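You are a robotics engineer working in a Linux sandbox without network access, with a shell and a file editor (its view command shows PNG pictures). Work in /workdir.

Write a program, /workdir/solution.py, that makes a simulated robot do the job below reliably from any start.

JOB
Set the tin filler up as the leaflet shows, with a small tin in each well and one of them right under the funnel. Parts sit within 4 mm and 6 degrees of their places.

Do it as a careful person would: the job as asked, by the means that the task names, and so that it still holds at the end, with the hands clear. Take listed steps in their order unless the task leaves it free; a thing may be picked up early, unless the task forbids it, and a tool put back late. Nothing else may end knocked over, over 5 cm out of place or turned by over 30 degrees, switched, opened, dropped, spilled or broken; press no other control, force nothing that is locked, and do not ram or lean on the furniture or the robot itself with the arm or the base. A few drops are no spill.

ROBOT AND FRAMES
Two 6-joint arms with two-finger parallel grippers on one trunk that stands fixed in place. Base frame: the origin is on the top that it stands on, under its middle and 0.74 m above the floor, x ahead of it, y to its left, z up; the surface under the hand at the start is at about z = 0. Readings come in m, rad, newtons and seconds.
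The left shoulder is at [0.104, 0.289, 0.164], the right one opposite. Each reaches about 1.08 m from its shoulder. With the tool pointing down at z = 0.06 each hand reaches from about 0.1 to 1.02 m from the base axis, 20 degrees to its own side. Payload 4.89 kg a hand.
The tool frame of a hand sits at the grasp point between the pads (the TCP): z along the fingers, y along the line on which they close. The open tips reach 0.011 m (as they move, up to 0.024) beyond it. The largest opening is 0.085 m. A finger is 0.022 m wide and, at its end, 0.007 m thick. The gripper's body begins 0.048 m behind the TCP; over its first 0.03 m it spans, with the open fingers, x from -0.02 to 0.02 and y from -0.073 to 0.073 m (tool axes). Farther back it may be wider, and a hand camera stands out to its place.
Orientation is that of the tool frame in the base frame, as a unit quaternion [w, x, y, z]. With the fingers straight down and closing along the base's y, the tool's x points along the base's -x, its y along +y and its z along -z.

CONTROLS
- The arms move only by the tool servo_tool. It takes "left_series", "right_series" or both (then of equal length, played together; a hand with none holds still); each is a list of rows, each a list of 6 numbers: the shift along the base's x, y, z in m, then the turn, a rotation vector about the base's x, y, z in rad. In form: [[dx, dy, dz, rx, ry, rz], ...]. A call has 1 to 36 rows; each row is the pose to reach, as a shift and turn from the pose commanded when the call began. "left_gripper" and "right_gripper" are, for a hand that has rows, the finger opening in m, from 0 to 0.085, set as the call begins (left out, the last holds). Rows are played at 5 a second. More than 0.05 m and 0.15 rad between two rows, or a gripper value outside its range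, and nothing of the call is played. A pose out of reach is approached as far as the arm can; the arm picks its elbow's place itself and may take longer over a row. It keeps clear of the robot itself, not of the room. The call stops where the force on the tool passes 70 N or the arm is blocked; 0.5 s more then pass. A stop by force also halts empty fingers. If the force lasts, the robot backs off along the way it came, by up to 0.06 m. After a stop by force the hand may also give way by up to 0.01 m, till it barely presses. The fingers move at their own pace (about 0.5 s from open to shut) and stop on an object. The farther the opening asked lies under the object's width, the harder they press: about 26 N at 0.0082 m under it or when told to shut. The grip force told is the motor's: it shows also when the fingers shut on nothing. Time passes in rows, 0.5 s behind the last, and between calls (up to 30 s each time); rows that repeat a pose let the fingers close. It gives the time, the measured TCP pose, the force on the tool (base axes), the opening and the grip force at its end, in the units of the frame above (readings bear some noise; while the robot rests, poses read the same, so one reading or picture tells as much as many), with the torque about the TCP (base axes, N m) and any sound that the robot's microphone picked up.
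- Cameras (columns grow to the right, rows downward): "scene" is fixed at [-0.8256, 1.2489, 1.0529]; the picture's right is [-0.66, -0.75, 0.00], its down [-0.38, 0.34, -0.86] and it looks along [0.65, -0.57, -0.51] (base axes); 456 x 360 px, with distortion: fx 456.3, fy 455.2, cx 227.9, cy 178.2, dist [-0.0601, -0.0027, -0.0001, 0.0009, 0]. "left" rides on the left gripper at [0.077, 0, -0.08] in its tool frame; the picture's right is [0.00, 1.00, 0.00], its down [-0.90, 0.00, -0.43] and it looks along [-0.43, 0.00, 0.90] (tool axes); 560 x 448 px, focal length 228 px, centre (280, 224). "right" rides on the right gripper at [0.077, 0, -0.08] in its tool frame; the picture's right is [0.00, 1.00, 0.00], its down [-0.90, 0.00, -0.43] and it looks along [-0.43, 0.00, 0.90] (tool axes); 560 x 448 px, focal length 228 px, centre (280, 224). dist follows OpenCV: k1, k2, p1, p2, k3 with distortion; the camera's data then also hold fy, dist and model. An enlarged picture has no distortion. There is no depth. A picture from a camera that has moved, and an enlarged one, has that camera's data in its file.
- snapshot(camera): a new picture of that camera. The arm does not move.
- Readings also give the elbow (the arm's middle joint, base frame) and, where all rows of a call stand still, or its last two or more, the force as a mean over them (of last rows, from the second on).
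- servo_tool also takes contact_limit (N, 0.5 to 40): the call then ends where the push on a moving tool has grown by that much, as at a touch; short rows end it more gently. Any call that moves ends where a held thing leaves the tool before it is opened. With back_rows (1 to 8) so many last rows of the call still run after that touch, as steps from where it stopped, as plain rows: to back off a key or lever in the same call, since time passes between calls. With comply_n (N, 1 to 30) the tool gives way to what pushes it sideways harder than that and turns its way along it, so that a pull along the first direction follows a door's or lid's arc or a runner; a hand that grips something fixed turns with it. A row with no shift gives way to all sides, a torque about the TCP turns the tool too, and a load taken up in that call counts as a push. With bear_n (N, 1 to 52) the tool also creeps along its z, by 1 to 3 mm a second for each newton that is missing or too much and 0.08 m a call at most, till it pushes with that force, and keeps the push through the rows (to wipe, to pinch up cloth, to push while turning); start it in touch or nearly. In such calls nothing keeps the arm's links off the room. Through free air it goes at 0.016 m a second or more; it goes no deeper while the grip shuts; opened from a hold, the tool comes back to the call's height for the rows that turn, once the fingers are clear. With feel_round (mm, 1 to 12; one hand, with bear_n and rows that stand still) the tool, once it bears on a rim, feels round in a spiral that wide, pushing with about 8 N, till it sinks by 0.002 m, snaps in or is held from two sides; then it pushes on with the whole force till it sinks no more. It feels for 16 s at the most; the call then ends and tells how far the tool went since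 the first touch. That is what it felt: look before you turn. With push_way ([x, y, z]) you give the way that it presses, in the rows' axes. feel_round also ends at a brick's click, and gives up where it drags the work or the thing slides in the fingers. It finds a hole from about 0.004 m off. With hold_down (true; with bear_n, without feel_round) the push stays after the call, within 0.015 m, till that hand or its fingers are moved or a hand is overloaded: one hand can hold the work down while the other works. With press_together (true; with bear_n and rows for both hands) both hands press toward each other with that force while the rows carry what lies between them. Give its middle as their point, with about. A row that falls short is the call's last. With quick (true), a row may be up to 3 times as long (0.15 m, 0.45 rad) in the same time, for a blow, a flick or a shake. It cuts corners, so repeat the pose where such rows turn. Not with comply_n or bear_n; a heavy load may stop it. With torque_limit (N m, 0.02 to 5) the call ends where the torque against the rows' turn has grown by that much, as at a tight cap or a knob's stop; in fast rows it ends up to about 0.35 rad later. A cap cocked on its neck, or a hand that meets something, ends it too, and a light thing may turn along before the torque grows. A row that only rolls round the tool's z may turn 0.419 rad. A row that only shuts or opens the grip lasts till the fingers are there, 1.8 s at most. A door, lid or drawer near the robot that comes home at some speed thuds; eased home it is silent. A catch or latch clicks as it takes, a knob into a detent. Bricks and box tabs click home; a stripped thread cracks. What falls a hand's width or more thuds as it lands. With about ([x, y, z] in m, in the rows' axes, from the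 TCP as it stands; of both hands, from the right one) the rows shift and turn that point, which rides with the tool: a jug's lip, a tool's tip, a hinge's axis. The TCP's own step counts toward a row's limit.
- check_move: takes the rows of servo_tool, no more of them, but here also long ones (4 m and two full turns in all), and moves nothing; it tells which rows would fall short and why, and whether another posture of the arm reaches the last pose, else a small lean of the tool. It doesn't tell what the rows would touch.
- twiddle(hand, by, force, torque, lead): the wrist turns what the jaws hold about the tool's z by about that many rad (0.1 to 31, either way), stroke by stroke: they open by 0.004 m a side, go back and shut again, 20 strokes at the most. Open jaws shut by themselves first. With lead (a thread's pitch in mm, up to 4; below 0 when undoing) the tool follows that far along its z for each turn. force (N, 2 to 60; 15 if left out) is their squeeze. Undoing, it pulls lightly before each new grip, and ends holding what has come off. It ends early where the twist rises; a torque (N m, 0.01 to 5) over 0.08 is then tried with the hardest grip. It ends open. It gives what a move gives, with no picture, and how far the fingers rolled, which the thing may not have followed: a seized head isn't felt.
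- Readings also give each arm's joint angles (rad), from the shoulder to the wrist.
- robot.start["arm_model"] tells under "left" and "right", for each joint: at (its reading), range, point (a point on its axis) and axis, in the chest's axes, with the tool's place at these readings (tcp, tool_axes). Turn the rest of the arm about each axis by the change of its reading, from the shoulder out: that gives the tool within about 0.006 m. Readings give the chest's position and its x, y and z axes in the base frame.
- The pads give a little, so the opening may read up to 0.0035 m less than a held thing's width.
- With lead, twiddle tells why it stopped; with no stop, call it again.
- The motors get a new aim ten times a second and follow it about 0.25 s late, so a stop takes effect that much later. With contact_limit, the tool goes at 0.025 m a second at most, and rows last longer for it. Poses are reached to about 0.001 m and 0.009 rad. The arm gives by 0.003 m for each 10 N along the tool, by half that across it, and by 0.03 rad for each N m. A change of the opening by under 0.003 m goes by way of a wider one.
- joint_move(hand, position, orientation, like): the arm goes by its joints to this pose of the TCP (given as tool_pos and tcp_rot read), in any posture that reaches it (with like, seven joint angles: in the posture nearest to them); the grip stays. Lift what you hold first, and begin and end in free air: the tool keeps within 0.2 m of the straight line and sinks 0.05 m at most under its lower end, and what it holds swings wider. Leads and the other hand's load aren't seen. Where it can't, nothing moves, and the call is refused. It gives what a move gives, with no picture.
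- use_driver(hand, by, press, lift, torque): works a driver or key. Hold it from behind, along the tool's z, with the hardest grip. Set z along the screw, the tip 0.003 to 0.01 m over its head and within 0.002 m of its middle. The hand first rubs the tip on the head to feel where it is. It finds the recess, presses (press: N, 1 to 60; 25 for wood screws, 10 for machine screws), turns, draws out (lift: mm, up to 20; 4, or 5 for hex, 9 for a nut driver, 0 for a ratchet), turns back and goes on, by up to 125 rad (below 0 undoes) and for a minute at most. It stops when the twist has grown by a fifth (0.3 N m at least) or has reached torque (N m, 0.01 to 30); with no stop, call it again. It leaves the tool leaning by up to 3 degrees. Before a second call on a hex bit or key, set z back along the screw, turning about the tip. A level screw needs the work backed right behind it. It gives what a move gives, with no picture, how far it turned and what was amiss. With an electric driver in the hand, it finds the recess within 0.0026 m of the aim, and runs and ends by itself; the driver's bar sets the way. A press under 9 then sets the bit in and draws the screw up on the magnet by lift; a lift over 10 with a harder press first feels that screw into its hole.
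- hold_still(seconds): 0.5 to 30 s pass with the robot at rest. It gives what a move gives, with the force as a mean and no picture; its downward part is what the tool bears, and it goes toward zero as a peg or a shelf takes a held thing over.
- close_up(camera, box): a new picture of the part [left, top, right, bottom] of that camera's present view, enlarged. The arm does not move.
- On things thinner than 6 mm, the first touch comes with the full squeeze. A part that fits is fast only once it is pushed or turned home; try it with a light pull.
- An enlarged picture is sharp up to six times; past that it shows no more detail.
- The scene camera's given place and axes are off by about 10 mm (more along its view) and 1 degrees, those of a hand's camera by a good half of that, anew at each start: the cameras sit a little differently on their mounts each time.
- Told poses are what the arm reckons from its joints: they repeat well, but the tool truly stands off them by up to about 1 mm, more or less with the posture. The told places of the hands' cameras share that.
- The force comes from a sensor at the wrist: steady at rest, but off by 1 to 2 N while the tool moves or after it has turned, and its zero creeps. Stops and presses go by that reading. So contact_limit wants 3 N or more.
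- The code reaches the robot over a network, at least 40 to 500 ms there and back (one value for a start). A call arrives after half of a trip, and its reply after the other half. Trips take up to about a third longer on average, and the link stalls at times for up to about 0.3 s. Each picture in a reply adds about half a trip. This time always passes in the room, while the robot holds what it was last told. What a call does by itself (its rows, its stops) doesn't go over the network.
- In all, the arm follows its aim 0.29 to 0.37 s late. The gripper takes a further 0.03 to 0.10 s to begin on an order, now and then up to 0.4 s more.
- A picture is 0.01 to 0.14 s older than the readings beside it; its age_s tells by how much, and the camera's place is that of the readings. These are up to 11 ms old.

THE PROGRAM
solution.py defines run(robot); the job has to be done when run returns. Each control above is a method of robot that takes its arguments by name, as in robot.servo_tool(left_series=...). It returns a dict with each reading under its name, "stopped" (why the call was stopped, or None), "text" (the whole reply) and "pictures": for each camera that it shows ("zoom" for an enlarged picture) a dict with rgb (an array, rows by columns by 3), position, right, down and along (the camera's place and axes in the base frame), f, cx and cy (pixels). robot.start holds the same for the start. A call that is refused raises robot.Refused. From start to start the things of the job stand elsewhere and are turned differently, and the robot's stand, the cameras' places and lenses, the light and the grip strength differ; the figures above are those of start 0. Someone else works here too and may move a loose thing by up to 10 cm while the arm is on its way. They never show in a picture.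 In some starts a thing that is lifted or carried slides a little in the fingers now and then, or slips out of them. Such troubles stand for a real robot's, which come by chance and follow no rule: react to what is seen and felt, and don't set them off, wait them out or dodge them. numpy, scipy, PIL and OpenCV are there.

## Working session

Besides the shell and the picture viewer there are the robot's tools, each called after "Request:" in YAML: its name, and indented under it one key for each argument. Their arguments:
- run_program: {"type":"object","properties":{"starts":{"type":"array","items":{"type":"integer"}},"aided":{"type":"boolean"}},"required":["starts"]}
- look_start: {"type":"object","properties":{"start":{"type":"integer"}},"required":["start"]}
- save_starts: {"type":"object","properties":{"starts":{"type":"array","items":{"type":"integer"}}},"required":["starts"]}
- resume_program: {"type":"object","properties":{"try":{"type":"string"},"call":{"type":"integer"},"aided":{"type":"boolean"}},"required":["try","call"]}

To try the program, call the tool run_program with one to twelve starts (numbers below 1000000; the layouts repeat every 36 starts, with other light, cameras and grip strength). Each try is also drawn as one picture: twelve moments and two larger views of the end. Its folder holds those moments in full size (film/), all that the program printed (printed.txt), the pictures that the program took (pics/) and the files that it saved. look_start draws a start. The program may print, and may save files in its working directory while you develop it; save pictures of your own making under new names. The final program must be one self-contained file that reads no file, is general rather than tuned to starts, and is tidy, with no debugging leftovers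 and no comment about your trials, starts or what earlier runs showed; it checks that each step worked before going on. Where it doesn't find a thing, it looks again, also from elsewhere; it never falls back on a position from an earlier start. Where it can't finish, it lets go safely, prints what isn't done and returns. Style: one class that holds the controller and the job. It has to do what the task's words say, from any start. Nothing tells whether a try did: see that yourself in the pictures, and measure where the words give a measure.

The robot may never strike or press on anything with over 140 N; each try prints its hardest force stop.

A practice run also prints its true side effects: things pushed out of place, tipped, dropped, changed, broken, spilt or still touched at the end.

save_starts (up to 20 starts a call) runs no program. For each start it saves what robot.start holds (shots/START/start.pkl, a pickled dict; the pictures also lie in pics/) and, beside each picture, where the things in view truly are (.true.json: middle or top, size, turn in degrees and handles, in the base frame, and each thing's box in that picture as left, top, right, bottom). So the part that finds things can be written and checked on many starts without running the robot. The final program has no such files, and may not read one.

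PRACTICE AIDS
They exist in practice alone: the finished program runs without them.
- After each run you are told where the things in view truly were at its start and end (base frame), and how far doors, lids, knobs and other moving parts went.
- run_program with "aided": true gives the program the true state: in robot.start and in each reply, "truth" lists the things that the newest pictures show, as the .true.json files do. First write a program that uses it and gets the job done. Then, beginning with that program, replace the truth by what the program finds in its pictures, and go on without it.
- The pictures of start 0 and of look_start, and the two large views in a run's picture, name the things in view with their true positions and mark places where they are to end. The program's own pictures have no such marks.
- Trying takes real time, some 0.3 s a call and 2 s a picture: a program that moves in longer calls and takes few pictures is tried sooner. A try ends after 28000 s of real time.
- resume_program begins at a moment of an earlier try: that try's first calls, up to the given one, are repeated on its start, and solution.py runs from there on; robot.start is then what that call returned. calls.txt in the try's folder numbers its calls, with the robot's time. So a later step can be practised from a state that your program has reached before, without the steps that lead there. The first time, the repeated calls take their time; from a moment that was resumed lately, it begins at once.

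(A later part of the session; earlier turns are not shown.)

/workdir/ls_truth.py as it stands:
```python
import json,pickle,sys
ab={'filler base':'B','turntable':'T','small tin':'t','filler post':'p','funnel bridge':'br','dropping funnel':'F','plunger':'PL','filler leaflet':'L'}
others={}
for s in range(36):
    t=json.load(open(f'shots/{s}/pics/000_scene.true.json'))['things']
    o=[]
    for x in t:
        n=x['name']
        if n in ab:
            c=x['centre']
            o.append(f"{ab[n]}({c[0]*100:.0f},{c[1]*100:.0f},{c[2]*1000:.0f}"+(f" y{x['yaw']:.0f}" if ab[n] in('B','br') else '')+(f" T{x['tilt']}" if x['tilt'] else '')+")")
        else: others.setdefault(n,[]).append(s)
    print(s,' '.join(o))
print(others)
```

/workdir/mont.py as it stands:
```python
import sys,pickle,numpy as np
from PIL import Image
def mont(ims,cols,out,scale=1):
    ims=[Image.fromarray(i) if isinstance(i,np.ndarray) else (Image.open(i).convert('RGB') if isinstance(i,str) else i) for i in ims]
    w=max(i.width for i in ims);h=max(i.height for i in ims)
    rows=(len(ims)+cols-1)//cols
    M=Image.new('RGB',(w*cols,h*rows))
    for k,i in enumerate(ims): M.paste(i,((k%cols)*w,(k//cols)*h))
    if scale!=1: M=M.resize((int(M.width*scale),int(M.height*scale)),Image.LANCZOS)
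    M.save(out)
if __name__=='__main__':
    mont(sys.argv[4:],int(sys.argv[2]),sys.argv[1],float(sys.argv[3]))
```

```bash
cd /workdir && cat dev_tail.py dv.py build.py && python3 ls_truth.py | head -50
```

```text
# ======== development harness (not part of the final program)
import pickle, time, traceback
np.set_printoptions(precision=1, suppress=True, linewidth=200)
KN={'filler base':'base','turntable':'turntable','small tin':'tin','filler post':'post','funnel bridge':'bridge','dropping funnel':'funnel','plunger':'plunger','grey parts tray':'grey tray','black parts tray':'black tray','filler leaflet':'leaflet'}
def run(robot):
    G=globals(); LOG=open('trace.txt','w'); S=Record(n=0,t=0,truth=[],all=[],views={},events=[],depth=0)
    def log(*a): print(f'[{S.n} {S.t:.0f}s c{time.process_time():.0f}]',*a,file=LOG,flush=True)
    G['log']=log
    def terr(kind,frame,truth=None):
        c=apply(frame,FORMS[kind].middle); cs=[x for x in (truth or S.truth) if KN.get(x['name'])==kind]
        if not cs: return f'@{c*1000} T{np.degrees(tilt_of(frame)):.1f}'
        x=min(cs,key=lambda x:np.linalg.norm(c-x['centre']))
        return f"err{(c-x['centre'])*1000} T{np.degrees(tilt_of(frame)):.1f}/{x['tilt']}"+('' if FORMS[kind].round else f" Y{np.degrees(yaw_of(frame)):.1f}/{x['yaw']}")
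    class R:
        Refused=robot.Refused; start=robot.start
        def __getattr__(s,k):
            def f(**kw):
                S.n+=1
                o=getattr(robot,k)(**kw); S.t=o.get('t',S.t)
                if o.get('pictures'): S.truth=o.get('truth') or []; S.all+=S.truth
                if k=='servo_tool':
                    h='left' if 'left_series' in kw else 'right'; last=np.array(kw[h+'_series'][-1])
                    T=pose(o[h+'_tool_pos'],Rotation.from_quat(np.roll(o[h+'_tcp_rot'],-1)).as_matrix())
                    log('   .',h[0],len(kw[h+'_series']),last[:3]*1000,{a[-7:]:np.round(b,4).tolist() for a,b in kw.items() if 'series' not in a},'lag',difference(T,stepped(x.tool(h),last))*1000,'F',np.array(o[h+'_wrist_force']),f"w{o[h+'_width']*1000:.1f} g{o[h+'_grasp_force']}",o['stopped'] or '',o.get('sound') or '')
                    if o['stopped']: S.events.append(o['text'])
                return o
            return f
    x=TinFiller(R())
    mv=make_view
    def mk(hand,picture,fix,balls):
        v=mv(hand,picture,fix,balls); v.rgb=np.asarray(picture['rgb']); v.n=S.n
        S.views[S.n]=dict(hand=hand,pic={k:b for k,b in picture.items() if k!='rgb'},fix=fix.copy(),balls=balls.astype(np.float32),truth=S.truth,things=[(t.kind,t.pose.copy()) for t in x.things],now={k:b for k,b in x.now.items() if k not in('pictures','truth','text')},held={h:o and (o.thing.kind,o.grip.copy(),o.width) for h,o in x.held.items()},fixes=dict(x.fixes))
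        return v
    G['make_view']=mk
    def overlay(name,views,form,frame,others):
        ims=[]
        for v in views[:4]:
            im=v.rgb.copy()
            for fm,T,oth,cols in [(o.form,o.pose,without(others,o)+[Record(form=form,pose=frame)],((255,255,0),(255,120,0))) for o in others]+[(form,frame,others,((0,255,255),(255,0,255)))]:
                m=edge_matches(v,fm,T,0.001,oth,600)
                if m:
                    for p,a in zip(m.pixels,agreement(m)): cv2.circle(im,tuple((p*16).round().astype(int)),8,cols[int(a<0.4)],-1,cv2.LINE_AA,4)
            ims.append(cv2.resize(im[::-1,::-1,::-1],(560,448)))
        cv2.imwrite(f'o{S.n:03d}_{name}.jpg',np.hstack(ims))
    def wrap(name,after=None,cls=TinFiller):
        old=getattr(cls,name)
        def f(s,*a,**k):
            if not after: log(name,*[getattr(b,'kind',b) for b in a if isinstance(b,str) or hasattr(b,'kind')])
            pre=[v.camera.copy() for v in a[0]] if name=='register' else None
            try: r=old(s,*a,**k)
            except Exception as e: log(name,'raised',repr(e)); raise
            if after: after(r,*a,**({'pre':pre} if pre else {}))
            return r
        setattr(cls,name,f)
    for n in ('do_step','pick','place','release','inspect','find','set_down','survey','final_check','put_back','set_aside'):
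        if hasattr(TinFiller,n): wrap(n)
    wrap('travel',lambda *a:None)
    wrap('identify',lambda r,kind,*a:log('identify',kind,[f'{t.support:.2f} '+terr(kind,t.pose,S.all[-600:]) for t in x.kit(kind)]))
    wrap('calibrate',lambda r,*a:log('mounts',*[difference(np.eye(4),x.fixes[h])*1000 for h in HANDS]))
    wrap('plan',lambda r,*a:log('plan',r and (r.hand,round(float(r.cost),2),r.width,'take',r.take[:3,3]*1000,r.take[:3,2]*10,'put',r.put[:3,3]*1000,r.put[:3,2]*10)))
    wrap('register',lambda r,views,*a,pre=None:log('register',*[(v.camera-p)[:3,3]*1000 for v,p in zip(views,pre)]))
    def quiet(name):
        old=G[name]
        def f(*a,**k):
            S.depth+=1
            try: r=old(*a,**k)
            finally: S.depth-=1
            if name=='search': log('search',a[1],[f'{t.support:.2f}@{middle_of(t)*1000}T{np.degrees(tilt_of(t.pose)):.0f}' for t in sorted(r,key=lambda t:-t.support)[:5]])
            elif not S.depth:
                if name=='refit': kind,known,sup=a[1],a[3],r.support
                else:
                    kind=[k for k in FORMS if FORMS[k] is a[1]][0]; known=list(a[5]) if len(a)>5 else []; sup=support(a[0],[explained(v,known) for v in a[0]],kind,r)
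                log(name,kind,[v.n for v in a[0]],f'sup {sup:.2f} share {r.share:.2f}','moved',(apply(r.pose,FORMS[kind].middle)-apply(a[2],FORMS[kind].middle))*1000,terr(kind,r.pose))
                overlay(name+'_'+kind,a[0],FORMS[kind],r.pose,known)
            return r
        G[name]=f
    for n in ('search','refit','fit'): quiet(n)
    try: x.work()
    except Exception: log(traceback.format_exc()); print(traceback.format_exc()[-600:])
    finally: pickle.dump(dict(views=S.views,events=S.events),open('log.pkl','wb'))
    print('calls',S.n,'pics',len(S.views),'t',round(S.t),'cpu',round(time.process_time()))
import pickle,time,glob,os,sys
from PIL import Image
for f in sorted(glob.glob('/workdir/src/*.py')): exec(compile(open(f).read(),f,'exec')) if os.path.basename(f)<'f' else None
exec(compile(''.join(open(f).read() for f in sorted(glob.glob('/workdir/src/[f-z]*.py'))),'ctl','exec'))
from mont import mont
np.set_printoptions(precision=4,suppress=True,linewidth=170)
KN={'filler base':'base','turntable':'turntable','small tin':'tin','filler post':'post','funnel bridge':'bridge','dropping funnel':'funnel','plunger':'plunger','grey parts tray':'grey tray','black parts tray':'black tray','filler leaflet':'leaflet'}
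def draw(view,things,scale=1):
    im=cv2.resize(view.rgb,None,fx=scale,fy=scale,interpolation=cv2.INTER_CUBIC)
    for t in things:
        m=edge_matches(view,t.form,t.pose,0.001,without(things,t),2000)
        if m is None: continue
        for p,a in zip(m.pixels,agreement(m)):
            cv2.circle(im,tuple((((p+.5)*scale-.5)*16).round().astype(int)),10,(0,255,255) if a>0.4 else (255,0,255),-1,cv2.LINE_AA,4)
    return im[::-1,::-1].copy()
def load(s,run='006'):
    D=pickle.load(open(glob.glob(f'runs/{run}_start{s}/log.pkl')[0],'rb')); V=[]
    for l in D['log']:
        V.append(make_view(l['hand'],l['pic'],np.eye(4),np.r_[l['balls'],MAST_BALLS])); V[-1].rgb=l['pic']['rgb']
    return V,D['truth']
def evec(t,truth):
    c=middle_of(t); cs=[x for x in truth if KN.get(x['name'])==t.kind]
    if not cs: return None
    x=min(cs,key=lambda x:np.linalg.norm(c-x['centre'])); return ((c-x['centre'])*1000).round(1)
class Run:
    """views and state of a harness run: Run('007_start0').view(n), .state(n)"""
    def __init__(s,name): s.dir='/workdir/runs/'+name; s.D=pickle.load(open(s.dir+'/log.pkl','rb')); s.V=s.D['views']
    def view(s,n,fix=None):
        l=s.V[n]; files=[f for f in sorted(glob.glob(s.dir+'/pics/*.png')) if not os.path.basename(f).startswith('000')]
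        rgb=np.asarray(Image.open(files[sorted(s.V).index(n)]).convert('RGB'))
        v=make_view(l['hand'],{**l['pic'],'rgb':rgb},l['fix'] if fix is None else fix,l['balls']); v.rgb=rgb; v.n=n; return v
    def things(s,n): return [make_thing(k,p) for k,p in s.V[n]['things']]
    def state(s,n):
        l=s.V[n]; x=TinFiller(Fake(l['now'])); x.things=s.things(n); x.fixes=l['fixes']; x.setbacks={k:0 for k in FORMS}
        for h,o in l['held'].items():
            if o: x.held[h]=Record(thing=min(x.kit(o[0]),key=lambda t:np.linalg.norm(t.pose-x.tool(h)@o[1])),grip=o[1],width=o[2])
        return x
class Fake:
    class Refused(Exception): pass
    def __init__(s,start): s.start=start; s.now=dict(start); s.t=0; s.calls=0; s.minw={h:0 for h in HANDS}
    def servo_tool(s,**kw):
        h='left' if 'left_series' in kw else 'right'; rows=np.array(kw[h+'_series']); assert len(rows)<=36
        d=np.diff(np.r_[np.zeros((1,6)),rows],axis=0); assert np.linalg.norm(d[:,:3],axis=1).max()<0.05 and np.linalg.norm(d[:,3:],axis=1).max()<0.15
        T=pose(s.now[h+'_tool_pos'],Rotation.from_quat(np.roll(s.now[h+'_tcp_rot'],-1)).as_matrix()); T=stepped(T,rows[-1])
        s.now=dict(s.now); s.now[h+'_tool_pos']=T[:3,3]; s.now[h+'_tcp_rot']=np.roll(Rotation.from_matrix(T[:3,:3]).as_quat(),1); s.t+=len(rows)/5+0.5; s.calls+=1
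        s.now[h+'_joint angles']=np.insert(arm_joints(h,T)[0],2,0); s.now['stopped']=None
        if h+'_gripper' in kw: s.now[h+'_width']=max(kw[h+'_gripper'],s.minw[h])
        return s.now
import sys,glob
parts=[open(f).read() for f in sorted(glob.glob('/workdir/src/*.py'))]+[open(f).read() for f in sys.argv[1:]]
open('/workdir/solution.py','w').write(''.join(parts))
import py_compile; py_compile.compile('/workdir/solution.py',doraise=True)
0 B(31,9,18 y9) T(42,-20,28) t(27,-12,15) t(16,-17,10) t(25,-28,15) p(26,40,56) p(26,34,56) br(37,48,23 y-2) F(34,26,33 T96) L(64,-10,133)
1 B(36,10,18 y-90) T(42,-22,28) t(13,-5,10) t(28,-21,15) t(13,-25,10) p(26,40,56) p(26,34,56) br(34,48,23 y-8) F(49,29,58) L(64,-10,133)
2 B(37,4,18 y-90) T(42,-24,28) t(18,-10,10) t(10,-20,10) t(25,-30,15) p(25,33,56) p(26,27,56) br(18,26,12 y89 T9) F(45,31,60) PL(32,26,34 T90) L(64,-15,133)
3 B(32,-1,18 y-94) T(42,-30,28) t(13,-21,10) t(16,-34,10) t(27,-37,15) p(28,28,56) p(28,22,56) br(38,37,23 y2) F(43,20,58) L(64,-23,133)
4 B(33,8,18 y-94) T(42,-22,28) t(12,-6,10) t(7,-21,10) t(27,-27,15) p(27,38,56) p(28,32,56) br(37,48,23 y5) F(47,37,60) PL(4,14,29 T90) L(64,-10,133)
5 B(38,10,18 y-94) T(40,-21,28) t(26,-15,15) t(26,-22,15) t(27,-30,15) p(25,31,56) br(43,49,20 y-176 T5) F(45,34,60) PL(20,15,29 T90) L(64,-4,133)
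6 B(32,7,18 y175) T(36,-24,28) t(12,-7,10) t(22,-32,15) p(21,34,56) p(20,28,56) br(32,42,23 y-2) F(41,30,60) PL(30,30,65) L(59,-16,133)
7 B(26,-5,18 y-166) T(36,-34,28) t(10,-25,10) t(22,-42,15) p(22,18,56) br(34,31,23 y-4) F(42,19,60) PL(32,19,65) L(59,-26,133)
8 B(32,6,18 y-84) T(36,-24,28) t(20,-16,15) t(22,-24,15) t(3,-28,10) p(22,33,56) p(22,27,56) br(32,42,23 y4) F(42,31,60) PL(13,3,29 T90) L(59,-16,133)
9 B(38,-2,18 y171) T(42,-30,28) t(27,-22,15) t(9,-22,10) t(25,-30,15) p(26,27,56) br(26,39,20 y-179 T3) F(46,23,60) PL(8,20,29 T90) L(64,-20,133)
10 B(37,5,18 y-91) T(38,-23,28) t(24,-15,15) t(15,-18,10) t(23,-30,15) p(28,33,56) p(27,27,56) br(49,40,21 y-18 T4) F(39,21,34 T75) PL(16,21,29 T90) L(60,-27,133)
11 B(34,8,18 y-85) T(42,-20,28) t(14,-14,10) t(27,-20,15) t(27,-27,15) p(25,38,56) p(25,32,56) br(25,46,21 y-9 T4) F(40,25,30 T72) PL(31,31,34 T90) L(64,-10,133)
12 B(26,10,18 y-19) T(42,-20,28) t(14,-10,10) t(12,-24,10) t(27,-27,15) p(26,38,56) p(26,32,56) br(37,47,23 y1) F(57,20,53) PL(36,35,65) L(64,-10,133)
13 B(40,9,18 y-95) T(42,-20,28) t(18,-5,10) t(27,-20,15) t(14,-23,10) p(25,40,56) p(25,34,56) br(37,47,23 y-5) F(50,29,58) PL(14,27,29 T90) L(64,-10,133)
14 B(32,-2,18 y-89) T(42,-30,28) t(12,-25,10) t(27,-37,15) p(28,28,56) p(28,22,56) br(37,36,23 y-4) F(51,16,29 T73) L(65,-23,133)
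15 B(35,10,18 y89) T(42,-18,28) t(28,-11,15) t(15,-9,10) t(12,-24,10) p(26,37,56) p(26,31,56) br(36,46,23 y0) F(56,37,27 T64) PL(35,34,65) L(64,-10,133)
16 B(41,1,18 y-92) T(42,-28,28) t(27,-28,15) br(38,37,23 y0) F(39,17,34 T77) PL(16,28,29 T90) L(64,-20,133)
17 B(36,10,18 y-93) T(41,-21,28) t(19,-4,10) t(27,-22,15) t(11,-28,10) p(26,38,56) p(26,32,56) br(30,47,18 y-177 T10) F(46,36,60) L(64,-10,133)
18 B(23,10,18 y-159) T(42,-20,28) t(27,-12,15) t(16,-13,10) t(17,-22,10) p(26,37,56) p(26,31,56) br(36,46,23 y0) F(51,29,58) PL(44,10,29 T90) L(64,-10,133)
19 B(26,11,18 y177) T(42,-20,28) t(27,-12,15) t(12,-10,10) t(9,-24,10) p(29,38,56) p(29,32,56) br(29,47,21 y-164 T4) F(49,35,60) PL(48,21,29 T90) L(64,-10,133)
20 B(21,8,18 y-5) T(41,-21,28) t(27,-12,15) t(27,-27,15) p(26,37,56) p(26,31,56) br(36,46,23 y0) F(46,25,53) PL(30,31,24 T72) L(64,-8,133)
21 B(36,9,18 y-86) T(42,-20,28) t(18,1,10) p(28,39,56) p(28,33,56) br(39,48,23 y2) F(48,36,60) PL(18,26,40 T123) L(65,-10,133)
22 B(39,-3,18 y-179) T(43,-34,28) t(15,-20,10) t(17,-30,10) p(28,28,56) p(28,22,56) br(39,36,23 y-2) F(48,15,53) PL(37,24,65) L(64,-20,133)
23 B(40,-1,18 y-91) T(42,-30,28) t(17,-18,10) t(27,-30,15) p(26,27,56) p(26,21,56) br(36,36,23 y0) F(50,18,58) PL(16,28,29 T90) L(65,-22,133)
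24 B(30,-3,18 y174) T(42,-33,28) t(25,-33,15) t(27,-40,15) p(28,27,56) p(28,21,56) br(34,37,21 y176 T5) F(44,13,29 T72) PL(8,26,29 T90) L(65,-22,133)
25 B(29,12,18 y87) T(42,-24,28) t(28,-22,15) t(27,-29,15) p(26,38,56) p(26,32,56) br(38,46,23 y-2) F(51,28,58) PL(48,17,29 T90) L(64,-10,133)
26 B(28,0,18 y-98) T(43,-29,28) t(30,-32,15) t(18,-35,10) p(26,27,56) p(26,21,56) br(41,32,20 y12 T13) F(55,5,53) L(64,-22,133)
27 B(36,10,18 y-90) T(42,-20,28) t(16,-16,10) t(27,-20,15) p(25,40,56) p(25,34,56) br(36,48,23 y-3) F(45,36,60) PL(15,7,29 T90) L(64,-10,133)
28 B(34,-8,18 y-1) T(36,-34,28) t(14,-20,10) t(9,-29,10) t(22,-42,15) p(21,17,56) br(32,32,23 y-1) F(41,20,60) PL(8,25,29 T90) L(59,-26,133)
29 B(34,9,18 y-94) T(42,-20,28) t(16,-5,10) t(18,-14,10) t(27,-27,15) p(25,38,56) p(25,32,56) br(28,48,21 y0 T4) F(51,24,30 T74) PL(34,34,65) L(64,-10,133)
30 B(33,1,18 y-175) T(42,-30,28) t(28,-23,15) t(19,-21,10) t(27,-37,15) p(28,28,56) p(28,22,56) br(40,36,23 y-1) F(48,24,60) PL(17,28,29 T90) L(64,-29,133)
31 B(38,6,18 y-87) T(42,-24,28) t(12,-22,10) t(27,-31,15) p(26,32,56) p(26,26,56) br(36,40,23 y0) F(46,28,60) L(64,-16,133)
32 B(35,-2,18 y-94) T(42,-30,28) t(16,-18,10) t(11,-27,10) t(27,-37,15) p(27,29,56) p(26,23,56) br(38,37,23 y-3) F(46,24,60) PL(36,25,65) L(65,-22,133)
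33 B(36,8,18 y-87) T(40,-22,28) t(18,-4,10) t(26,-23,15) t(26,-30,15) p(26,37,56) p(26,31,56) br(19,40,12 y-86 T9) F(46,33,60) PL(33,48,34 T90) L(63,-14,133)
34 B(36,10,18 y-90) T(42,-20,28) t(27,-20,15) t(15,-22,10) p(27,39,56) p(27,33,56) br(39,46,23 y-6) F(47,34,60) PL(15,28,29 T90) L(64,-10,133)
35 B(30,-0,18 y-10) T(42,-30,28) t(27,-22,15) p(28,30,56) p(28,24,56) br(36,39,23 y175) F(48,26,60) PL(5,15,29 T90) L(64,-20,133)
{'black parts tray': [0, 1, 2, 3, 4, 5, 6, 7, 8, 9, 11, 12, 13, 14, 15, 16, 17, 18, 19, 20, 21, 22, 23, 24, 25, 26, 27, 28, 29, 30, 31, 32, 33, 34, 35], 'pink sock': [0, 0, 1, 1, 2, 2, 3, 3, 4, 4, 5, 5, 6, 6, 7, 8, 8, 9, 9, 10, 10, 11, 11, 12, 13, 13, 14, 14, 15, 15, 16, 16, 17, 17, 18, 18, 19, 19, 20, 20, 21, 21, 22, 23, 23, 24, 24, 25, 25, 26, 26, 27, 27, 28, 29, 29, 30, 31, 31, 32, 32, 33, 33, 35, 35], 'door lever': [0, 9, 10, 16, 17, 25, 29], 'grey parts tray': [0, 1, 2, 3, 4, 5, 6, 7, 8, 9, 10, 11, 12, 13, 14, 15, 16, 17, 18, 19, 20, 21, 22, 23, 24, 25, 26, 27, 28, 29, 30, 31, 32, 33, 35], 'cream muslin': [1, 2, 4, 5, 6, 8, 10, 11, 13, 15, 17, 18, 19, 21, 25, 27, 33, 34, 35], 'green face cloth': [3, 7, 9, 14, 22, 23, 24, 26, 28, 32, 35]}
```

```bash
cd /workdir && grep -v '^\S* *\S* *\S*\]    \.' runs/008_start15/trace.txt | grep -v '   \.' | cut -c1-170 | tail -n 110
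```

```text
[60 143s c39] register [-0.6  0.2  0.6] [-0.1  0.1  0.5]
[60 143s c39] fit turntable [59, 60] sup 0.38 share 1.66 moved [-0.7 -0.2  0.6] err[-0.   0.  -0.6] T0.5/1 Y-31.7/-32.0
[63 147s c40] register [-0.4  0.3  0.5] [0.1 0.1 0.4]
[63 147s c40] fit turntable [62, 63] sup 0.40 share 1.64 moved [ 0.3  0.2 -0.1] err[-0.5  0.2 -1.3] T0.2/1 Y-31.7/-32.0
[65 152s c40] release right left
[69 159s c40] register [-0.4  0.1  0.4] [0.1 0.1 0.5]
[69 159s c40] refit turntable [68, 69] sup 0.41 share 1.97 moved [-0.  -0.1  0. ] err[-0.3  0.8 -2. ] T0.0/0 Y-31.2/-31.0
[69 159s c40] do_step tin
[69 159s c40] inspect tin
[73 170s c41] refit tin [71, 73] sup 0.50 share 2.00 moved [-0.2 -0.9  0. ] err[-0.8 -0.1  0. ] T0.0/0
[73 170s c45] plan ('left', 0.26, 0.052, 'take', array([ 275.2, -108.1,   35. ]), array([  0.,   0., -10.]), 'put', array([389.8,  51. ,  46. ]), array([  0.,   0., -10.]
[73 170s c45] pick
[76 181s c45] fit tin [76] sup 0.42 share 0.97 moved [-0.6  1.5  0. ] err[-1.4  1.4  0. ] T0.0/0
[78 188s c45] fit tin [78] sup 0.37 share 1.00 moved [ 0.2 -0.1  0. ] err[-1.2  1.3  0. ] T0.0/0
[81 196s c45] place
[85 203s c46] register [ 0.2 -0.1  0.2] [-1.1 -1.4 -0.2]
[85 203s c46] fit tin [84, 85] sup 0.37 share 1.41 moved [ 0.9 -0.1 -1.7] err[ 0.1  0.6 -1.2] T0.9/0
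[88 207s c46] register [0.4 0.1 0.2] [-1.  -0.8 -0.3]
[88 207s c46] fit tin [87, 88] sup 0.37 share 1.30 moved [ 0.1  0.  -0.6] err[ 0.3 -0.2 -1.4] T0.6/1
[90 212s c46] release left right
[94 218s c47] register [ 0.3 -0.1  0.2] [-0.9 -0.6 -0.4]
[94 218s c47] refit tin [93, 94] sup 0.40 share 1.90 moved [-0.1 -0.6  0. ] err[-0.4  0.4 -2. ] T0.0/0
[94 218s c47] do_step tin
[94 218s c47] inspect tin
[98 229s c48] refit tin [96, 98] sup 0.48 share 2.00 moved [-0.3 -0.5  0.8] err[-0.9  0.3 -2. ] T1.1/0
[98 229s c49] plan ('left', 0.25, 0.052, 'take', array([151.5, -89.5,  28. ]), array([ -0.2,  -0.1, -10. ]), 'put', array([391.6, 137.5,  46. ]), array([  0.,   0., -10.]
[98 229s c49] pick
[100 236s c49] fit tin [100] sup 0.34 share 0.99 moved [0.3 1.2 0. ] err[-0.6  1.5 -2. ] T1.1/0
[102 242s c49] fit tin [102] sup 0.34 share 1.00 moved [-1.1 -0.5  0. ] err[-1.7  1.  -2. ] T1.1/0
[105 251s c49] place
[106 254s c50] travel raised Setback('the tin slipped out of the fingers')
[106 254s c50] place raised Setback('the tin slipped out of the fingers')
[106 254s c50] do_step raised Setback('the tin slipped out of the fingers')
[106 254s c50] do_step tin
[106 254s c50] inspect tin
[111 265s c50] refit tin [108, 111] sup 0.47 share 2.00 moved [-0.1 -0.7  0.6] err[-0.9 -0.2 -2.5] T1.1/0
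[111 265s c51] plan ('left', 1.1, 0.052, 'take', array([ 122.4, -240. ,   27.5]), array([ -0.2,  -0.1, -10. ]), 'put', array([391.6, 137.5,  46. ]), array([  0.,   0., -1
[111 265s c51] pick
[114 276s c51] fit tin [114] sup 0.35 share 0.99 moved [1.3 1.5 0. ] err[ 0.3  1.3 -2.5] T1.1/0
[116 282s c52] fit tin [116] sup 0.31 share 1.00 moved [-1.7 -0.3  0. ] err[-1.4  1.  -2.5] T1.1/0
[119 293s c52] place
[123 304s c52] register [ 0.9 -0.3  0.2] [ 1.6 -0.3  0.6]
[123 304s c52] fit tin [122, 123] sup 0.37 share 1.48 moved [-0.4  1.   1.5] err[-0.3  0.4 -0.9] T2.4/2
[126 311s c53] register [ 1.1 -0.  -0.2] [ 1.9 -0.8  1.2]
[126 311s c53] fit tin [125, 126] sup 0.42 share 1.26 moved [ 0.3  0.1 -0.5] err[-0.   0.7 -1.2] T0.2/1
[133 320s c53] register [0.9 0.1 0.1] [ 1.8 -0.7  1.2]
[133 320s c53] fit tin [132, 133] sup 0.43 share 1.25 moved [-0.2 -0.1  0.3] err[-0.5  0.5 -1.2] T0.3/1
[140 328s c53] register [ 0.5 -0.3  0.1] [ 0.8 -1.   1.1]
[140 328s c53] fit tin [139, 140] sup 0.41 share 1.25 moved [-0.3 -0.4  0.3] err[-0.5 -0.1 -1.2] T0.2/1
[147 337s c54] register [ 0.7 -0.5 -0. ] [ 1.2 -1.3  1.4]
[147 337s c54] fit tin [146, 147] sup 0.42 share 1.27 moved [-0.1  0.1 -0.3] err[-0.1 -0.6 -1. ] T0.4/1
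[151 344s c54] place raised Setback('the tin does not go into its place')
[151 344s c54] do_step raised Setback('the tin does not go into its place')
[151 344s c54] set_down left
[154 353s c54] do_step tin
[154 353s c54] find tin
[161 369s c62] search tin ['0.34@[167.2 -77.4   8.9]T1', '0.32@[167.3 -77.1   8.3]T178', '0.26@[ 99.8 100.9  45.9]T20', '0.25@[106.2 -75.5  47.7]T20', '0.20@[ 224.7 -109.
[161 369s c62] identify tin ['0.36 err[-0.4  0.4 -2. ] T0.0/0', '0.29 err[-0.2  0.4  0.4] T0.4/0', '0.34 err[ 1.2  0.6 -1.1] T1.1/0']
[161 369s c62] do_step tin
[161 369s c62] inspect tin
[164 384s c63] refit tin [162, 164] sup 0.48 share 2.00 moved [-2.   0.  -0.3] err[-0.7  0.6 -1.4] T0.5/0
[164 384s c65] plan ('left', 0.26, 0.052, 'take', array([165.3, -77.2,  28.6]), array([ -0. ,  -0.1, -10. ]), 'put', array([315.7,  95.8,  46. ]), array([  0.,   0., -10.
[164 384s c65] pick
[167 394s c65] fit tin [167] sup 0.38 share 0.96 moved [-0.4 -0.3  0. ] err[-1.1  0.4 -1.4] T0.5/0
[169 400s c65] fit tin [169] sup 0.41 share 1.00 moved [-0.4  0.2  0. ] err[-1.5  0.6 -1.4] T0.5/0
[172 409s c65] place
[176 417s c66] register [ 0.5 -0.4  0.2] [ 1.2 -1.4  1.4]
[176 417s c66] fit tin [175, 176] sup 0.36 share 1.38 moved [0.3 0.8 0.8] err[-0.9  0.1 -1. ] T0.8/0
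[179 422s c66] register [ 0.3 -0.7  1. ] [ 0.7 -1.1  1. ]
[179 422s c66] fit tin [178, 179] sup 0.37 share 1.27 moved [ 0.6 -0.2  0.1] err[-0.4 -0.3 -0.7] T0.8/1
[186 431s c66] register [ 0.  -0.7  1.3] [ 0.7 -1.   1. ]
[186 431s c66] fit tin [185, 186] sup 0.38 share 1.26 moved [-0.1  0.3 -0.4] err[-0.3  0.1 -0.4] T0.7/1
[188 435s c67] release left right
[192 442s c67] register [-0.1 -0.6  0.4] [ 0.7 -1.   1.2]
[192 442s c67] refit tin [191, 192] sup 0.43 share 1.78 moved [-0.5  0.2 -0. ] err[-0.8  0.1 -2. ] T0.0/0
[192 442s c67] do_step post
[192 442s c67] inspect post
[197 458s c68] refit post [194, 197] sup 0.48 share 1.58 moved [-0.1 -0.4 -2.2] err[-0.5  0.2 -1.3] T0.1/0
[197 458s c73] plan ('left', 0.84, 0.016, 'take', array([262.7, 352.9,  89.3]), array([-3. ,  6.4, -7.1]), 'put', array([317.8, 182. ,  97.1]), array([ 0.2,  7.1, -7.1]))
[197 458s c73] pick
[200 474s c73] fit post [200] sup 0.42 share 0.79 moved [-0.2  0.4  0. ] err[-0.7  0.6 -1.3] T0.1/0
[202 478s c74] fit post [202] sup 0.40 share 0.60 moved [-0.6  1.   0. ] err[-1.2  1.6 -1.3] T0.1/0
[205 486s c74] place
[209 491s c74] register [ 0.5 -0.   0.4] [0.2 0.  1.1]
[209 491s c74] fit post [208, 209] sup 0.45 share 1.60 moved [ 0.1 -1.9  0.1] err[-0.9 -0.3 -0.7] T0.3/0
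[212 496s c75] register [ 0.3 -0.2 -0.1] [ 0.  -0.   0.8]
[212 496s c75] fit post [211, 212] sup 0.46 share 1.61 moved [-0.1  0.2 -0. ] err[-0.5  0.2 -0.8] T0.3/0
[214 501s c75] release left right
[218 506s c75] register [ 0.4 -0.4 -0.1] [-0.2 -0.1  0.9]
[218 506s c75] refit post [217, 218] sup 0.45 share 1.51 moved [ 0.2 -0.4  1.4] err[-0.5  0.7 -1.1] T0.3/0
[218 506s c75] do_step post
[218 506s c75] inspect post
[224 524s c76] refit post [222, 224] sup 0.02 share 2.00 moved [ 0.9 -1.2 -1.6] err[ -86.2 -695.4  -12.2] T7.4/0
[226 530s c76] refit post [222, 224, 226] sup 0.05 share 2.98 moved [-1.5  1.5  2.6] err[ -88.6 -692.6   -8. ] T12.9/0
[226 530s c76] inspect raised Setback('a post is not where it was')
[226 530s c76] do_step raised Setback('a post is not where it was')
[226 530s c76] do_step post
[226 530s c76] find post
[235 551s c84] search post ['0.28@[  42.  -497.9   -0.6]T89', '0.24@[  98.1 -634.9   42.6]T97', '0.22@[  93.  -656.7   39.9]T97', '0.21@[ 100.4 -625.5   43.8]T97', '0.17@
[235 551s c84] identify post ['0.35 err[-0.5  0.7 -1.1] T0.3/0', '0.28 err[-277.  -697.9  -65.6] T89.4/0']
[235 551s c84] do_step post
[235 551s c84] inspect post
[240 572s c85] refit post [238, 240] sup 0.23 share 0.92 moved [ 0.4 -0.8  1.5] err[-276.5 -698.6  -64. ] T89.9/0
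[240 572s c85] plan None
[240 572s c85] do_step raised Setback('no grip takes the post to its place')
[240 572s c85] do_step post
[240 572s c85] inspect post
[243 576s c85] refit post [241, 243] sup 0.23 share 0.93 moved [-0.3 -0.1  0.2] err[-276.8 -698.8  -63.9] T89.9/0
[243 576s c85] plan None
[243 576s c85] do_step raised Setback('no grip takes the post to its place')
```

```bash
cd /workdir && grep -v '   \.' runs/008_start15/trace.txt | cut -c1-260 | head -n 32; echo; awk -F'[][ ]' '$2>=102 && $2<=154' runs/008_start15/trace.txt | grep '   \.' | cut -c1-220
```

```text
[0 0s c0] survey
[44 65s c4] mounts [ 4.5 -0.1  8.1  5.7  3.1 -5. ] [-2.6  1.3  6.  -6.5  4.2  1.8]
[44 65s c4] refit base [4, 5, 8, 9, 10, 11, 14, 15, 16, 17, 21, 22, 23, 24, 29, 32, 33, 34, 37, 38, 42, 43, 44] sup 0.40 share 12.15 moved [-0.  0.  0.] err[-0.5  0.3 -0. ] T0.0/0 Y-91.4/89.0
[44 65s c5] refit base [4, 5, 8, 9, 10, 11, 14, 15, 16, 17, 21, 22, 23, 24, 29, 32, 33, 34, 37, 38, 42, 43, 44] sup 0.52 share 12.50 moved [0.  0.1 0. ] err[-0.5  0.3 -0. ] T0.0/0 Y88.6/89.0
[44 65s c6] search leaflet ['0.47@[ 612.8 -103.9  132.2]T63', '0.47@[ 612.7 -103.8  132.2]T63', '0.47@[ 612.7 -103.9  132.2]T63', '0.31@[612.8 -37.  132.2]T63', '0.30@[ 612.6 -186.9  132.2]T63']
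[44 65s c6] identify leaflet ['0.47 err[-27.2   1.1  -0.8] T62.5/0 Y-0.1/-90.0']
[44 65s c9] search grey tray ['0.28@[363.6 384.8  44.8]T0', '0.16@[363.5 384.7  44.8]T0', '0.13@[ 370.  -179.3   44.8]T0', '0.12@[ 370.2 -180.    44.8]T0', '0.11@[355.9 368.1  44.8]T0']
[44 65s c9] identify grey tray ['0.28 err[-1.4 -0.2 -0.3] T0.0/0 Y-90.1/-90.0']
[44 65s c12] search black tray ['0.20@[ 370.  -179.2    5.5]T0', '0.20@[ 369.9 -179.1    5.5]T0', '0.14@[ 400.2 -210.5    5.5]T0', '0.13@[ 394.4 -179.5    5.5]T0', '0.12@[ 333.8 -210.2    5.5]T0']
[44 65s c12] identify black tray ['0.20 err[ 3.   1.8 -0.5] T0.0/0 Y89.4/-90.0']
[44 65s c14] search turntable ['0.27@[ 416.6 -180.6   24.9]T1', '0.26@[ 417.4 -179.7   28. ]T0', '0.12@[ 372.5 -201.3   22.4]T2', '0.12@[ 456.3 -207.9   26.5]T9', '0.12@[ 422.6 -128.2   28. ]T0']
[44 65s c14] identify turntable ['0.27 err[-0.4  0.4 -3.1] T0.6/0 Y-64.7/-65.0']
[44 65s c15] mounts [ 4.3 -0.4  7.8  5.1  3.8 -5.5] [-0.1  0.8  5.9 -7.4 -0.1  2. ]
[44 65s c18] search bridge ['0.26@[364.2 456.7  20.4]T3', '0.00@[  12.  -420.    26.5]T8', '0.00@[  12. -468.   10.]T0', '0.00@[  37.1 -420.4   26.6]T8', '0.00@[ 12.  444.   26.5]T8']
[44 65s c19] identify bridge ['0.26 err[-0.8  1.7 -2.6] T2.7/0 Y-0.2/0.0']
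[44 65s c20] search tin ['0.36@[ 275.4 -107.2   15. ]T0', '0.34@[151.5 -89.2   7.3]T1', '0.29@[ 122.2 -239.5    6.9]T2', '0.18@[  78.9 -361.4   13. ]T5', '0.11@[123.3 435.8  10. ]T0']
[44 65s c20] identify tin ['0.36 err[-0.6  0.8  0. ] T0.0/0', '0.34 err[-0.5  0.8 -2.7] T0.6/0', '0.29 err[-0.8  0.5 -3.1] T2.4/0']
[44 65s c24] search funnel ['0.30@[556.2 367.7  26.9]T64', '0.20@[ 230.5 -496.9   36.2]T90', '0.11@[349.5 338.8  45.2]T5', '0.09@[592.7 348.1  42.6]T104', '0.05@[454.4 334.5  53.5]T5']
[44 65s c24] identify funnel ['0.30 err[-0.8  0.7 -0.1] T64.2/64']
[44 65s c31] search plunger ['0.30@[349.3 335.9  62.9]T1', '0.27@[349.3 335.9  62.8]T1', '0.15@[ 211.5 -495.6   32.4]T90', '0.12@[ 257.2 -447.3   40.9]T122', '0.10@[ 249.5 -433.4   42.4]T122']
[44 65s c31] identify plunger ['0.30 err[-0.7  0.9 -2.1] T0.6/0']
[44 65s c32] search post ['0.35@[254.6 370.6  56.9]T2', '0.32@[254.4 370.8  56.7]T2', '0.29@[ 231.9 -494.2   54.4]T7', '0.28@[253.9 310.8  56. ]T2', '0.24@[253.9 310.8  55.9]T2']
[44 65s c32] identify post ['0.35 err[-0.4  0.6  0.9] T1.6/0', '0.29 err[ -23.1 -804.2   -1.6] T6.6/0']
[44 65s c32] do_step turntable
[44 65s c32] inspect turntable
[49 112s c33] refit turntable [46, 49] sup 0.43 share 2.00 moved [ 0.2 -0.5  1.6] err[-0.  -0.5 -1.6] T0.3/0 Y-65.4/-65.0
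[49 112s c38] plan ('right', 0.5, 0.024, 'take', array([ 416.9, -181.5,   46.6]), array([  0.1,   0. , -10. ]), 'put', array([365.7,  94.9,  55.2]), array([  0.,   0., -10.]))
[49 112s c38] pick
[51 121s c38] fit turntable [51] sup 0.41 share 0.99 moved [0.4 0.4 0. ] err[ 0.3 -0.1 -1.6] T0.3/0 Y-65.4/-65.0
[53 127s c38] fit turntable [53] sup 0.37 share 0.85 moved [-0.3  0.   0. ] err[ 0.  -0.1 -1.6] T0.3/0 Y-65.4/-65.0
[56 135s c39] place
[60 143s c39] register [-0.6  0.2  0.6] [-0.1  0.1  0.5]

[103 244s c49]    . l 1 [-1.1 -0.4 -0. ] {'t_limit': 7, 'gripper': 0.064} lag [-0.3  0.1  0.1  1.3  2.5  0.9] F [-0.2  0.2 -0.2] w64.0 g0.0  
[104 246s c49]    . l 3 [0. 0. 0.] {'gripper': 0.043} lag [-0.1  0.  -0.1  0.   0.   0. ] F [-0.1  0.5 -0.3] w52.1 g21.4  
[105 251s c49]    . l 18 [-0.2  0.1 89.9] {'t_limit': 15} lag [ 0.1 -0.7  0.   0.1  1.4  1.7] F [ 0.   0.1 -0.7] w52.1 g20.5  
[106 254s c50]    . l 20 [240.9 226.3  -2.1] {} lag [  99.8  134.5 -116.    12.2   -9.6  348.6] F [-0.7  0.  -0.6] w42.9 g0.0 stopped in row 12 (left hand): the held thing left the tool; the commanded pose is now the mea
[107 257s c50]    . r 6 [ -29.2 -150.4   -0.4] {'gripper': 0.085} lag [ 0.1  0.2 -0.2 -0.2 -0.2  0.3] F [ 0.9 -0.4 -0.3] w85.3 g0.1  
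[109 263s c50]    . l 22 [ -91.3 -109.3  -42.4] {'gripper': 0.085} lag [-0.5 -0.6 -0.3 -0.9 -1.6 -0.2] F [-2.4 -2.2 -2. ] w85.3 g0.0  
[110 265s c50]    . l 3 [-2.4 -1.9 -0.6] {'gripper': 0.085} lag [ 0.5  0.1  0.2  0.3  2.8 -1.1] F [-2.4 -2.  -2.9] w85.3 g0.0  
[112 270s c51]    . r 15 [-316.3   63.7  368.3] {'gripper': 0.085} lag [ 0.2  0.1  0.4 -0.8  2.2 -1.1] F [ 0.2  0.4 -0.4] w85.3 g0.0  
[113 276s c51]    . l 21 [ -75.6 -132.1  -41.5] {'gripper': 0.085} lag [-0.2  0.3 -0.   6.8  2.6  1.7] F [-0.4  0.7  0.4] w85.3 g0.0  
[115 282s c51]    . l 25 [   1.3    1.6 -120. ] {'t_limit': 7, 'gripper': 0.064} lag [ 0.4  0.3  0.2 -7.8 -4.   0.7] F [0.4 0.  0.2] w64.5 g0.1  
[117 284s c52]    . l 1 [-1.6 -0.1  0.1] {'t_limit': 7, 'gripper': 0.064} lag [-0.2 -0.9 -0.  -0.8 -1.   0.6] F [ 0.6 -0.1  0.1] w64.5 g0.0  
[118 286s c52]    . l 3 [0. 0. 0.] {'gripper': 0.043} lag [-0.1  0.  -0.3  0.4 -2.   2. ] F [0.5 0.  0. ] w51.3 g25.2  
[119 293s c52]    . l 28 [  0.1  -0.1 140. ] {'t_limit': 15} lag [ 0.2  0.5  0.2 -1.7 -0.2  1.5] F [-0.3  0.3 -0.1] w51.3 g25.6  
[120 298s c52]    . l 18 [269.7 376.4  -1.5] {} lag [-0.1 -0.3  0.2 -3.4  4.2 -2.4] F [-0.2  0.5  0.6] w51.3 g25.5  
[121 304s c52]    . r 25 [ 585.8  313.4 -335.2] {'gripper': 0.085} lag [-0.2  0.3 -0.7  1.3 -3.1  1.4] F [ 1.4 -0.4  0.2] w85.3 g0.1  
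[124 311s c52]    . l 22 [   0.2   -0.4 -107.2] {'t_limit': 10} lag [-0.  -0.3 -0.4  3.3  2.9 -0.7] F [-0.3  0.2 -0.6] w51.3 g25.8  
[127 314s c53]    . l 1 [-0.3 -0.2 -2.6] {'t_limit': 10} lag [-0.4 -0.4  0.3  3.8 -1.5  0.1] F [0.1 0.1 0.5] w51.3 g25.5  
[128 316s c53]    . l 3 [ -0.1  -0.1 -12.5] {'t_limit': 5} lag [ 0.1  0.5 -3.4  0.4  4.6 -0.1] F [-0.2 -0.4  0.6] w51.3 g25.4 stopped in row 3 (left hand): the force on the tool changed by as much as was asked; the comma
[129 317s c53]    . l 1 [-0.2  0.2 -3.3] {'t_limit': 14} lag [-0.2  0.4 -3.2 -3.7  2.1  0. ] F [-2.1  1.6  8.5] w51.3 g25.1  
[130 319s c53]    . l 3 [ 0.   0.  12.3] {'t_limit': 25} lag [ 0.1 -0.3  3.2  2.  -6.   0.1] F [ 0.1 -0.2 -0.6] w51.3 g25.0  
[131 320s c53]    . l 1 [-0.1  0.1  3.2] {'t_limit': 10} lag [-0.1  0.   0.5 -1.7 -3.9 -0. ] F [-0.1  0.7 -0.2] w51.3 g25.3  
[134 322s c53]    . l 1 [ 0.1  0.1 -3.1] {'t_limit': 10} lag [ 0.6  0.2 -0.4 -3.2 -0.2 -0. ] F [-0.2  0.1  0.2] w51.3 g25.8  
[135 324s c53]    . l 3 [  0.1   0.1 -12.5] {'t_limit': 5} lag [-0.4  0.4 -3.7 -1.5  6.4 -0.1] F [0.  0.  0.6] w51.3 g26.1 stopped in row 3 (left hand): the force on the tool changed by as much as was asked; the commande
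[136 326s c53]    . l 1 [ 0.1  0.5 -3.8] {'t_limit': 14} lag [ 0.1  0.2 -3.7  0.4  0.5 -0.1] F [-1.2 -2.1  7.5] w51.3 g25.9  
[137 327s c53]    . l 3 [ 0.   0.  11.8] {'t_limit': 25} lag [ 0.4 -1.   3.5  0.8 -4.4  0.1] F [ 0.2 -0.5 -0.1] w51.3 g25.4  
[138 328s c53]    . l 1 [ 0.5 -0.8  3.5] {'t_limit': 10} lag [-0.2  0.2  0.4 -1.6 -3.5  0. ] F [ 0.6  0.1 -0.4] w51.3 g25.2  
[141 331s c53]    . l 1 [ 0.2  0.4 -3.2] {'t_limit': 10} lag [ 0.3  0.6 -0.2  0.4  7.2 -0.1] F [-0.4  0.   0.1] w51.3 g25.1  
[142 333s c53]    . l 3 [  0.    0.2 -12.5] {'t_limit': 5} lag [-0.9 -0.1 -4.  -1.8 -0.1  0.1] F [ 0.  -0.6  1.2] w51.3 g25.3 stopped in row 3 (left hand): the force on the tool changed by as much as was asked; the comma
[143 334s c53]    . l 1 [-0.8  0.5 -3.8] {'t_limit': 14} lag [-0.8  0.4 -3.7  0.4  3.   0. ] F [ 0.3 -0.8  9.8] w51.3 g25.9  
[144 336s c53]    . l 3 [ 0.   0.  11.8] {'t_limit': 25} lag [ 1.4 -0.9  4.   0.4 -7.2  0.1] F [-0.3 -0.3 -0.3] w51.3 g25.3  
[145 337s c53]    . l 1 [ 0.6 -0.5  4. ] {'t_limit': 10} lag [-0.3  0.1 -0.3  5.2  6.6 -0.2] F [ 0.6  0.5 -0.1] w51.3 g25.5  
[148 340s c54]    . l 1 [ 0.1 -0.  -2.7] {'t_limit': 10} lag [ 0.2  0.2 -0.6 -1.3 -0.5  0.2] F [-0.4  0.  -0.1] w51.3 g25.8  
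[149 341s c54]    . l 3 [ -0.    0.1 -12.7] {'t_limit': 5} lag [-0.1 -0.2 -3.   0.7  1.1 -0. ] F [-0.1 -0.2  0.6] w51.3 g25.6 stopped in row 3 (left hand): the force on the tool changed by as much as was asked; the comma
[150 343s c54]    . l 1 [-0.1 -0.  -3.7] {'t_limit': 14} lag [-0.2  0.1 -3.5 -0.5  2.   0.1] F [-2.8  1.  10.7] w51.3 g25.3  
[151 344s c54]    . l 3 [ 0.  0. 12.] {'t_limit': 25} lag [ 0.1  0.   3.6 -1.2 -8.4  0.2] F [ 0.4 -0.1 -0.6] w51.3 g25.8  
[152 346s c54]    . l 6 [  0.    0.  -28.2] {'t_limit': 4} lag [ -0.2   0.1 -20.2   0.    0.    0. ] F [-0.1 -0.3  1.5] w51.3 g25.0 stopped in row 4 (left hand): the force on the tool changed by as much as was asked; the
[153 348s c54]    . l 3 [0. 0. 0.] {'gripper': 0.062} lag [0. 0. 0. 0. 0. 0.] F [0.1 0.2 0.5] w62.4 g0.1  
[154 353s c54]    . l 21 [  0.   0. 100.] {'t_limit': 15} lag [ 0.9 -0.3  0.1 -1.2  1.6 -0. ] F [-0.3  0.3 -0.2] w62.4 g0.1  
```

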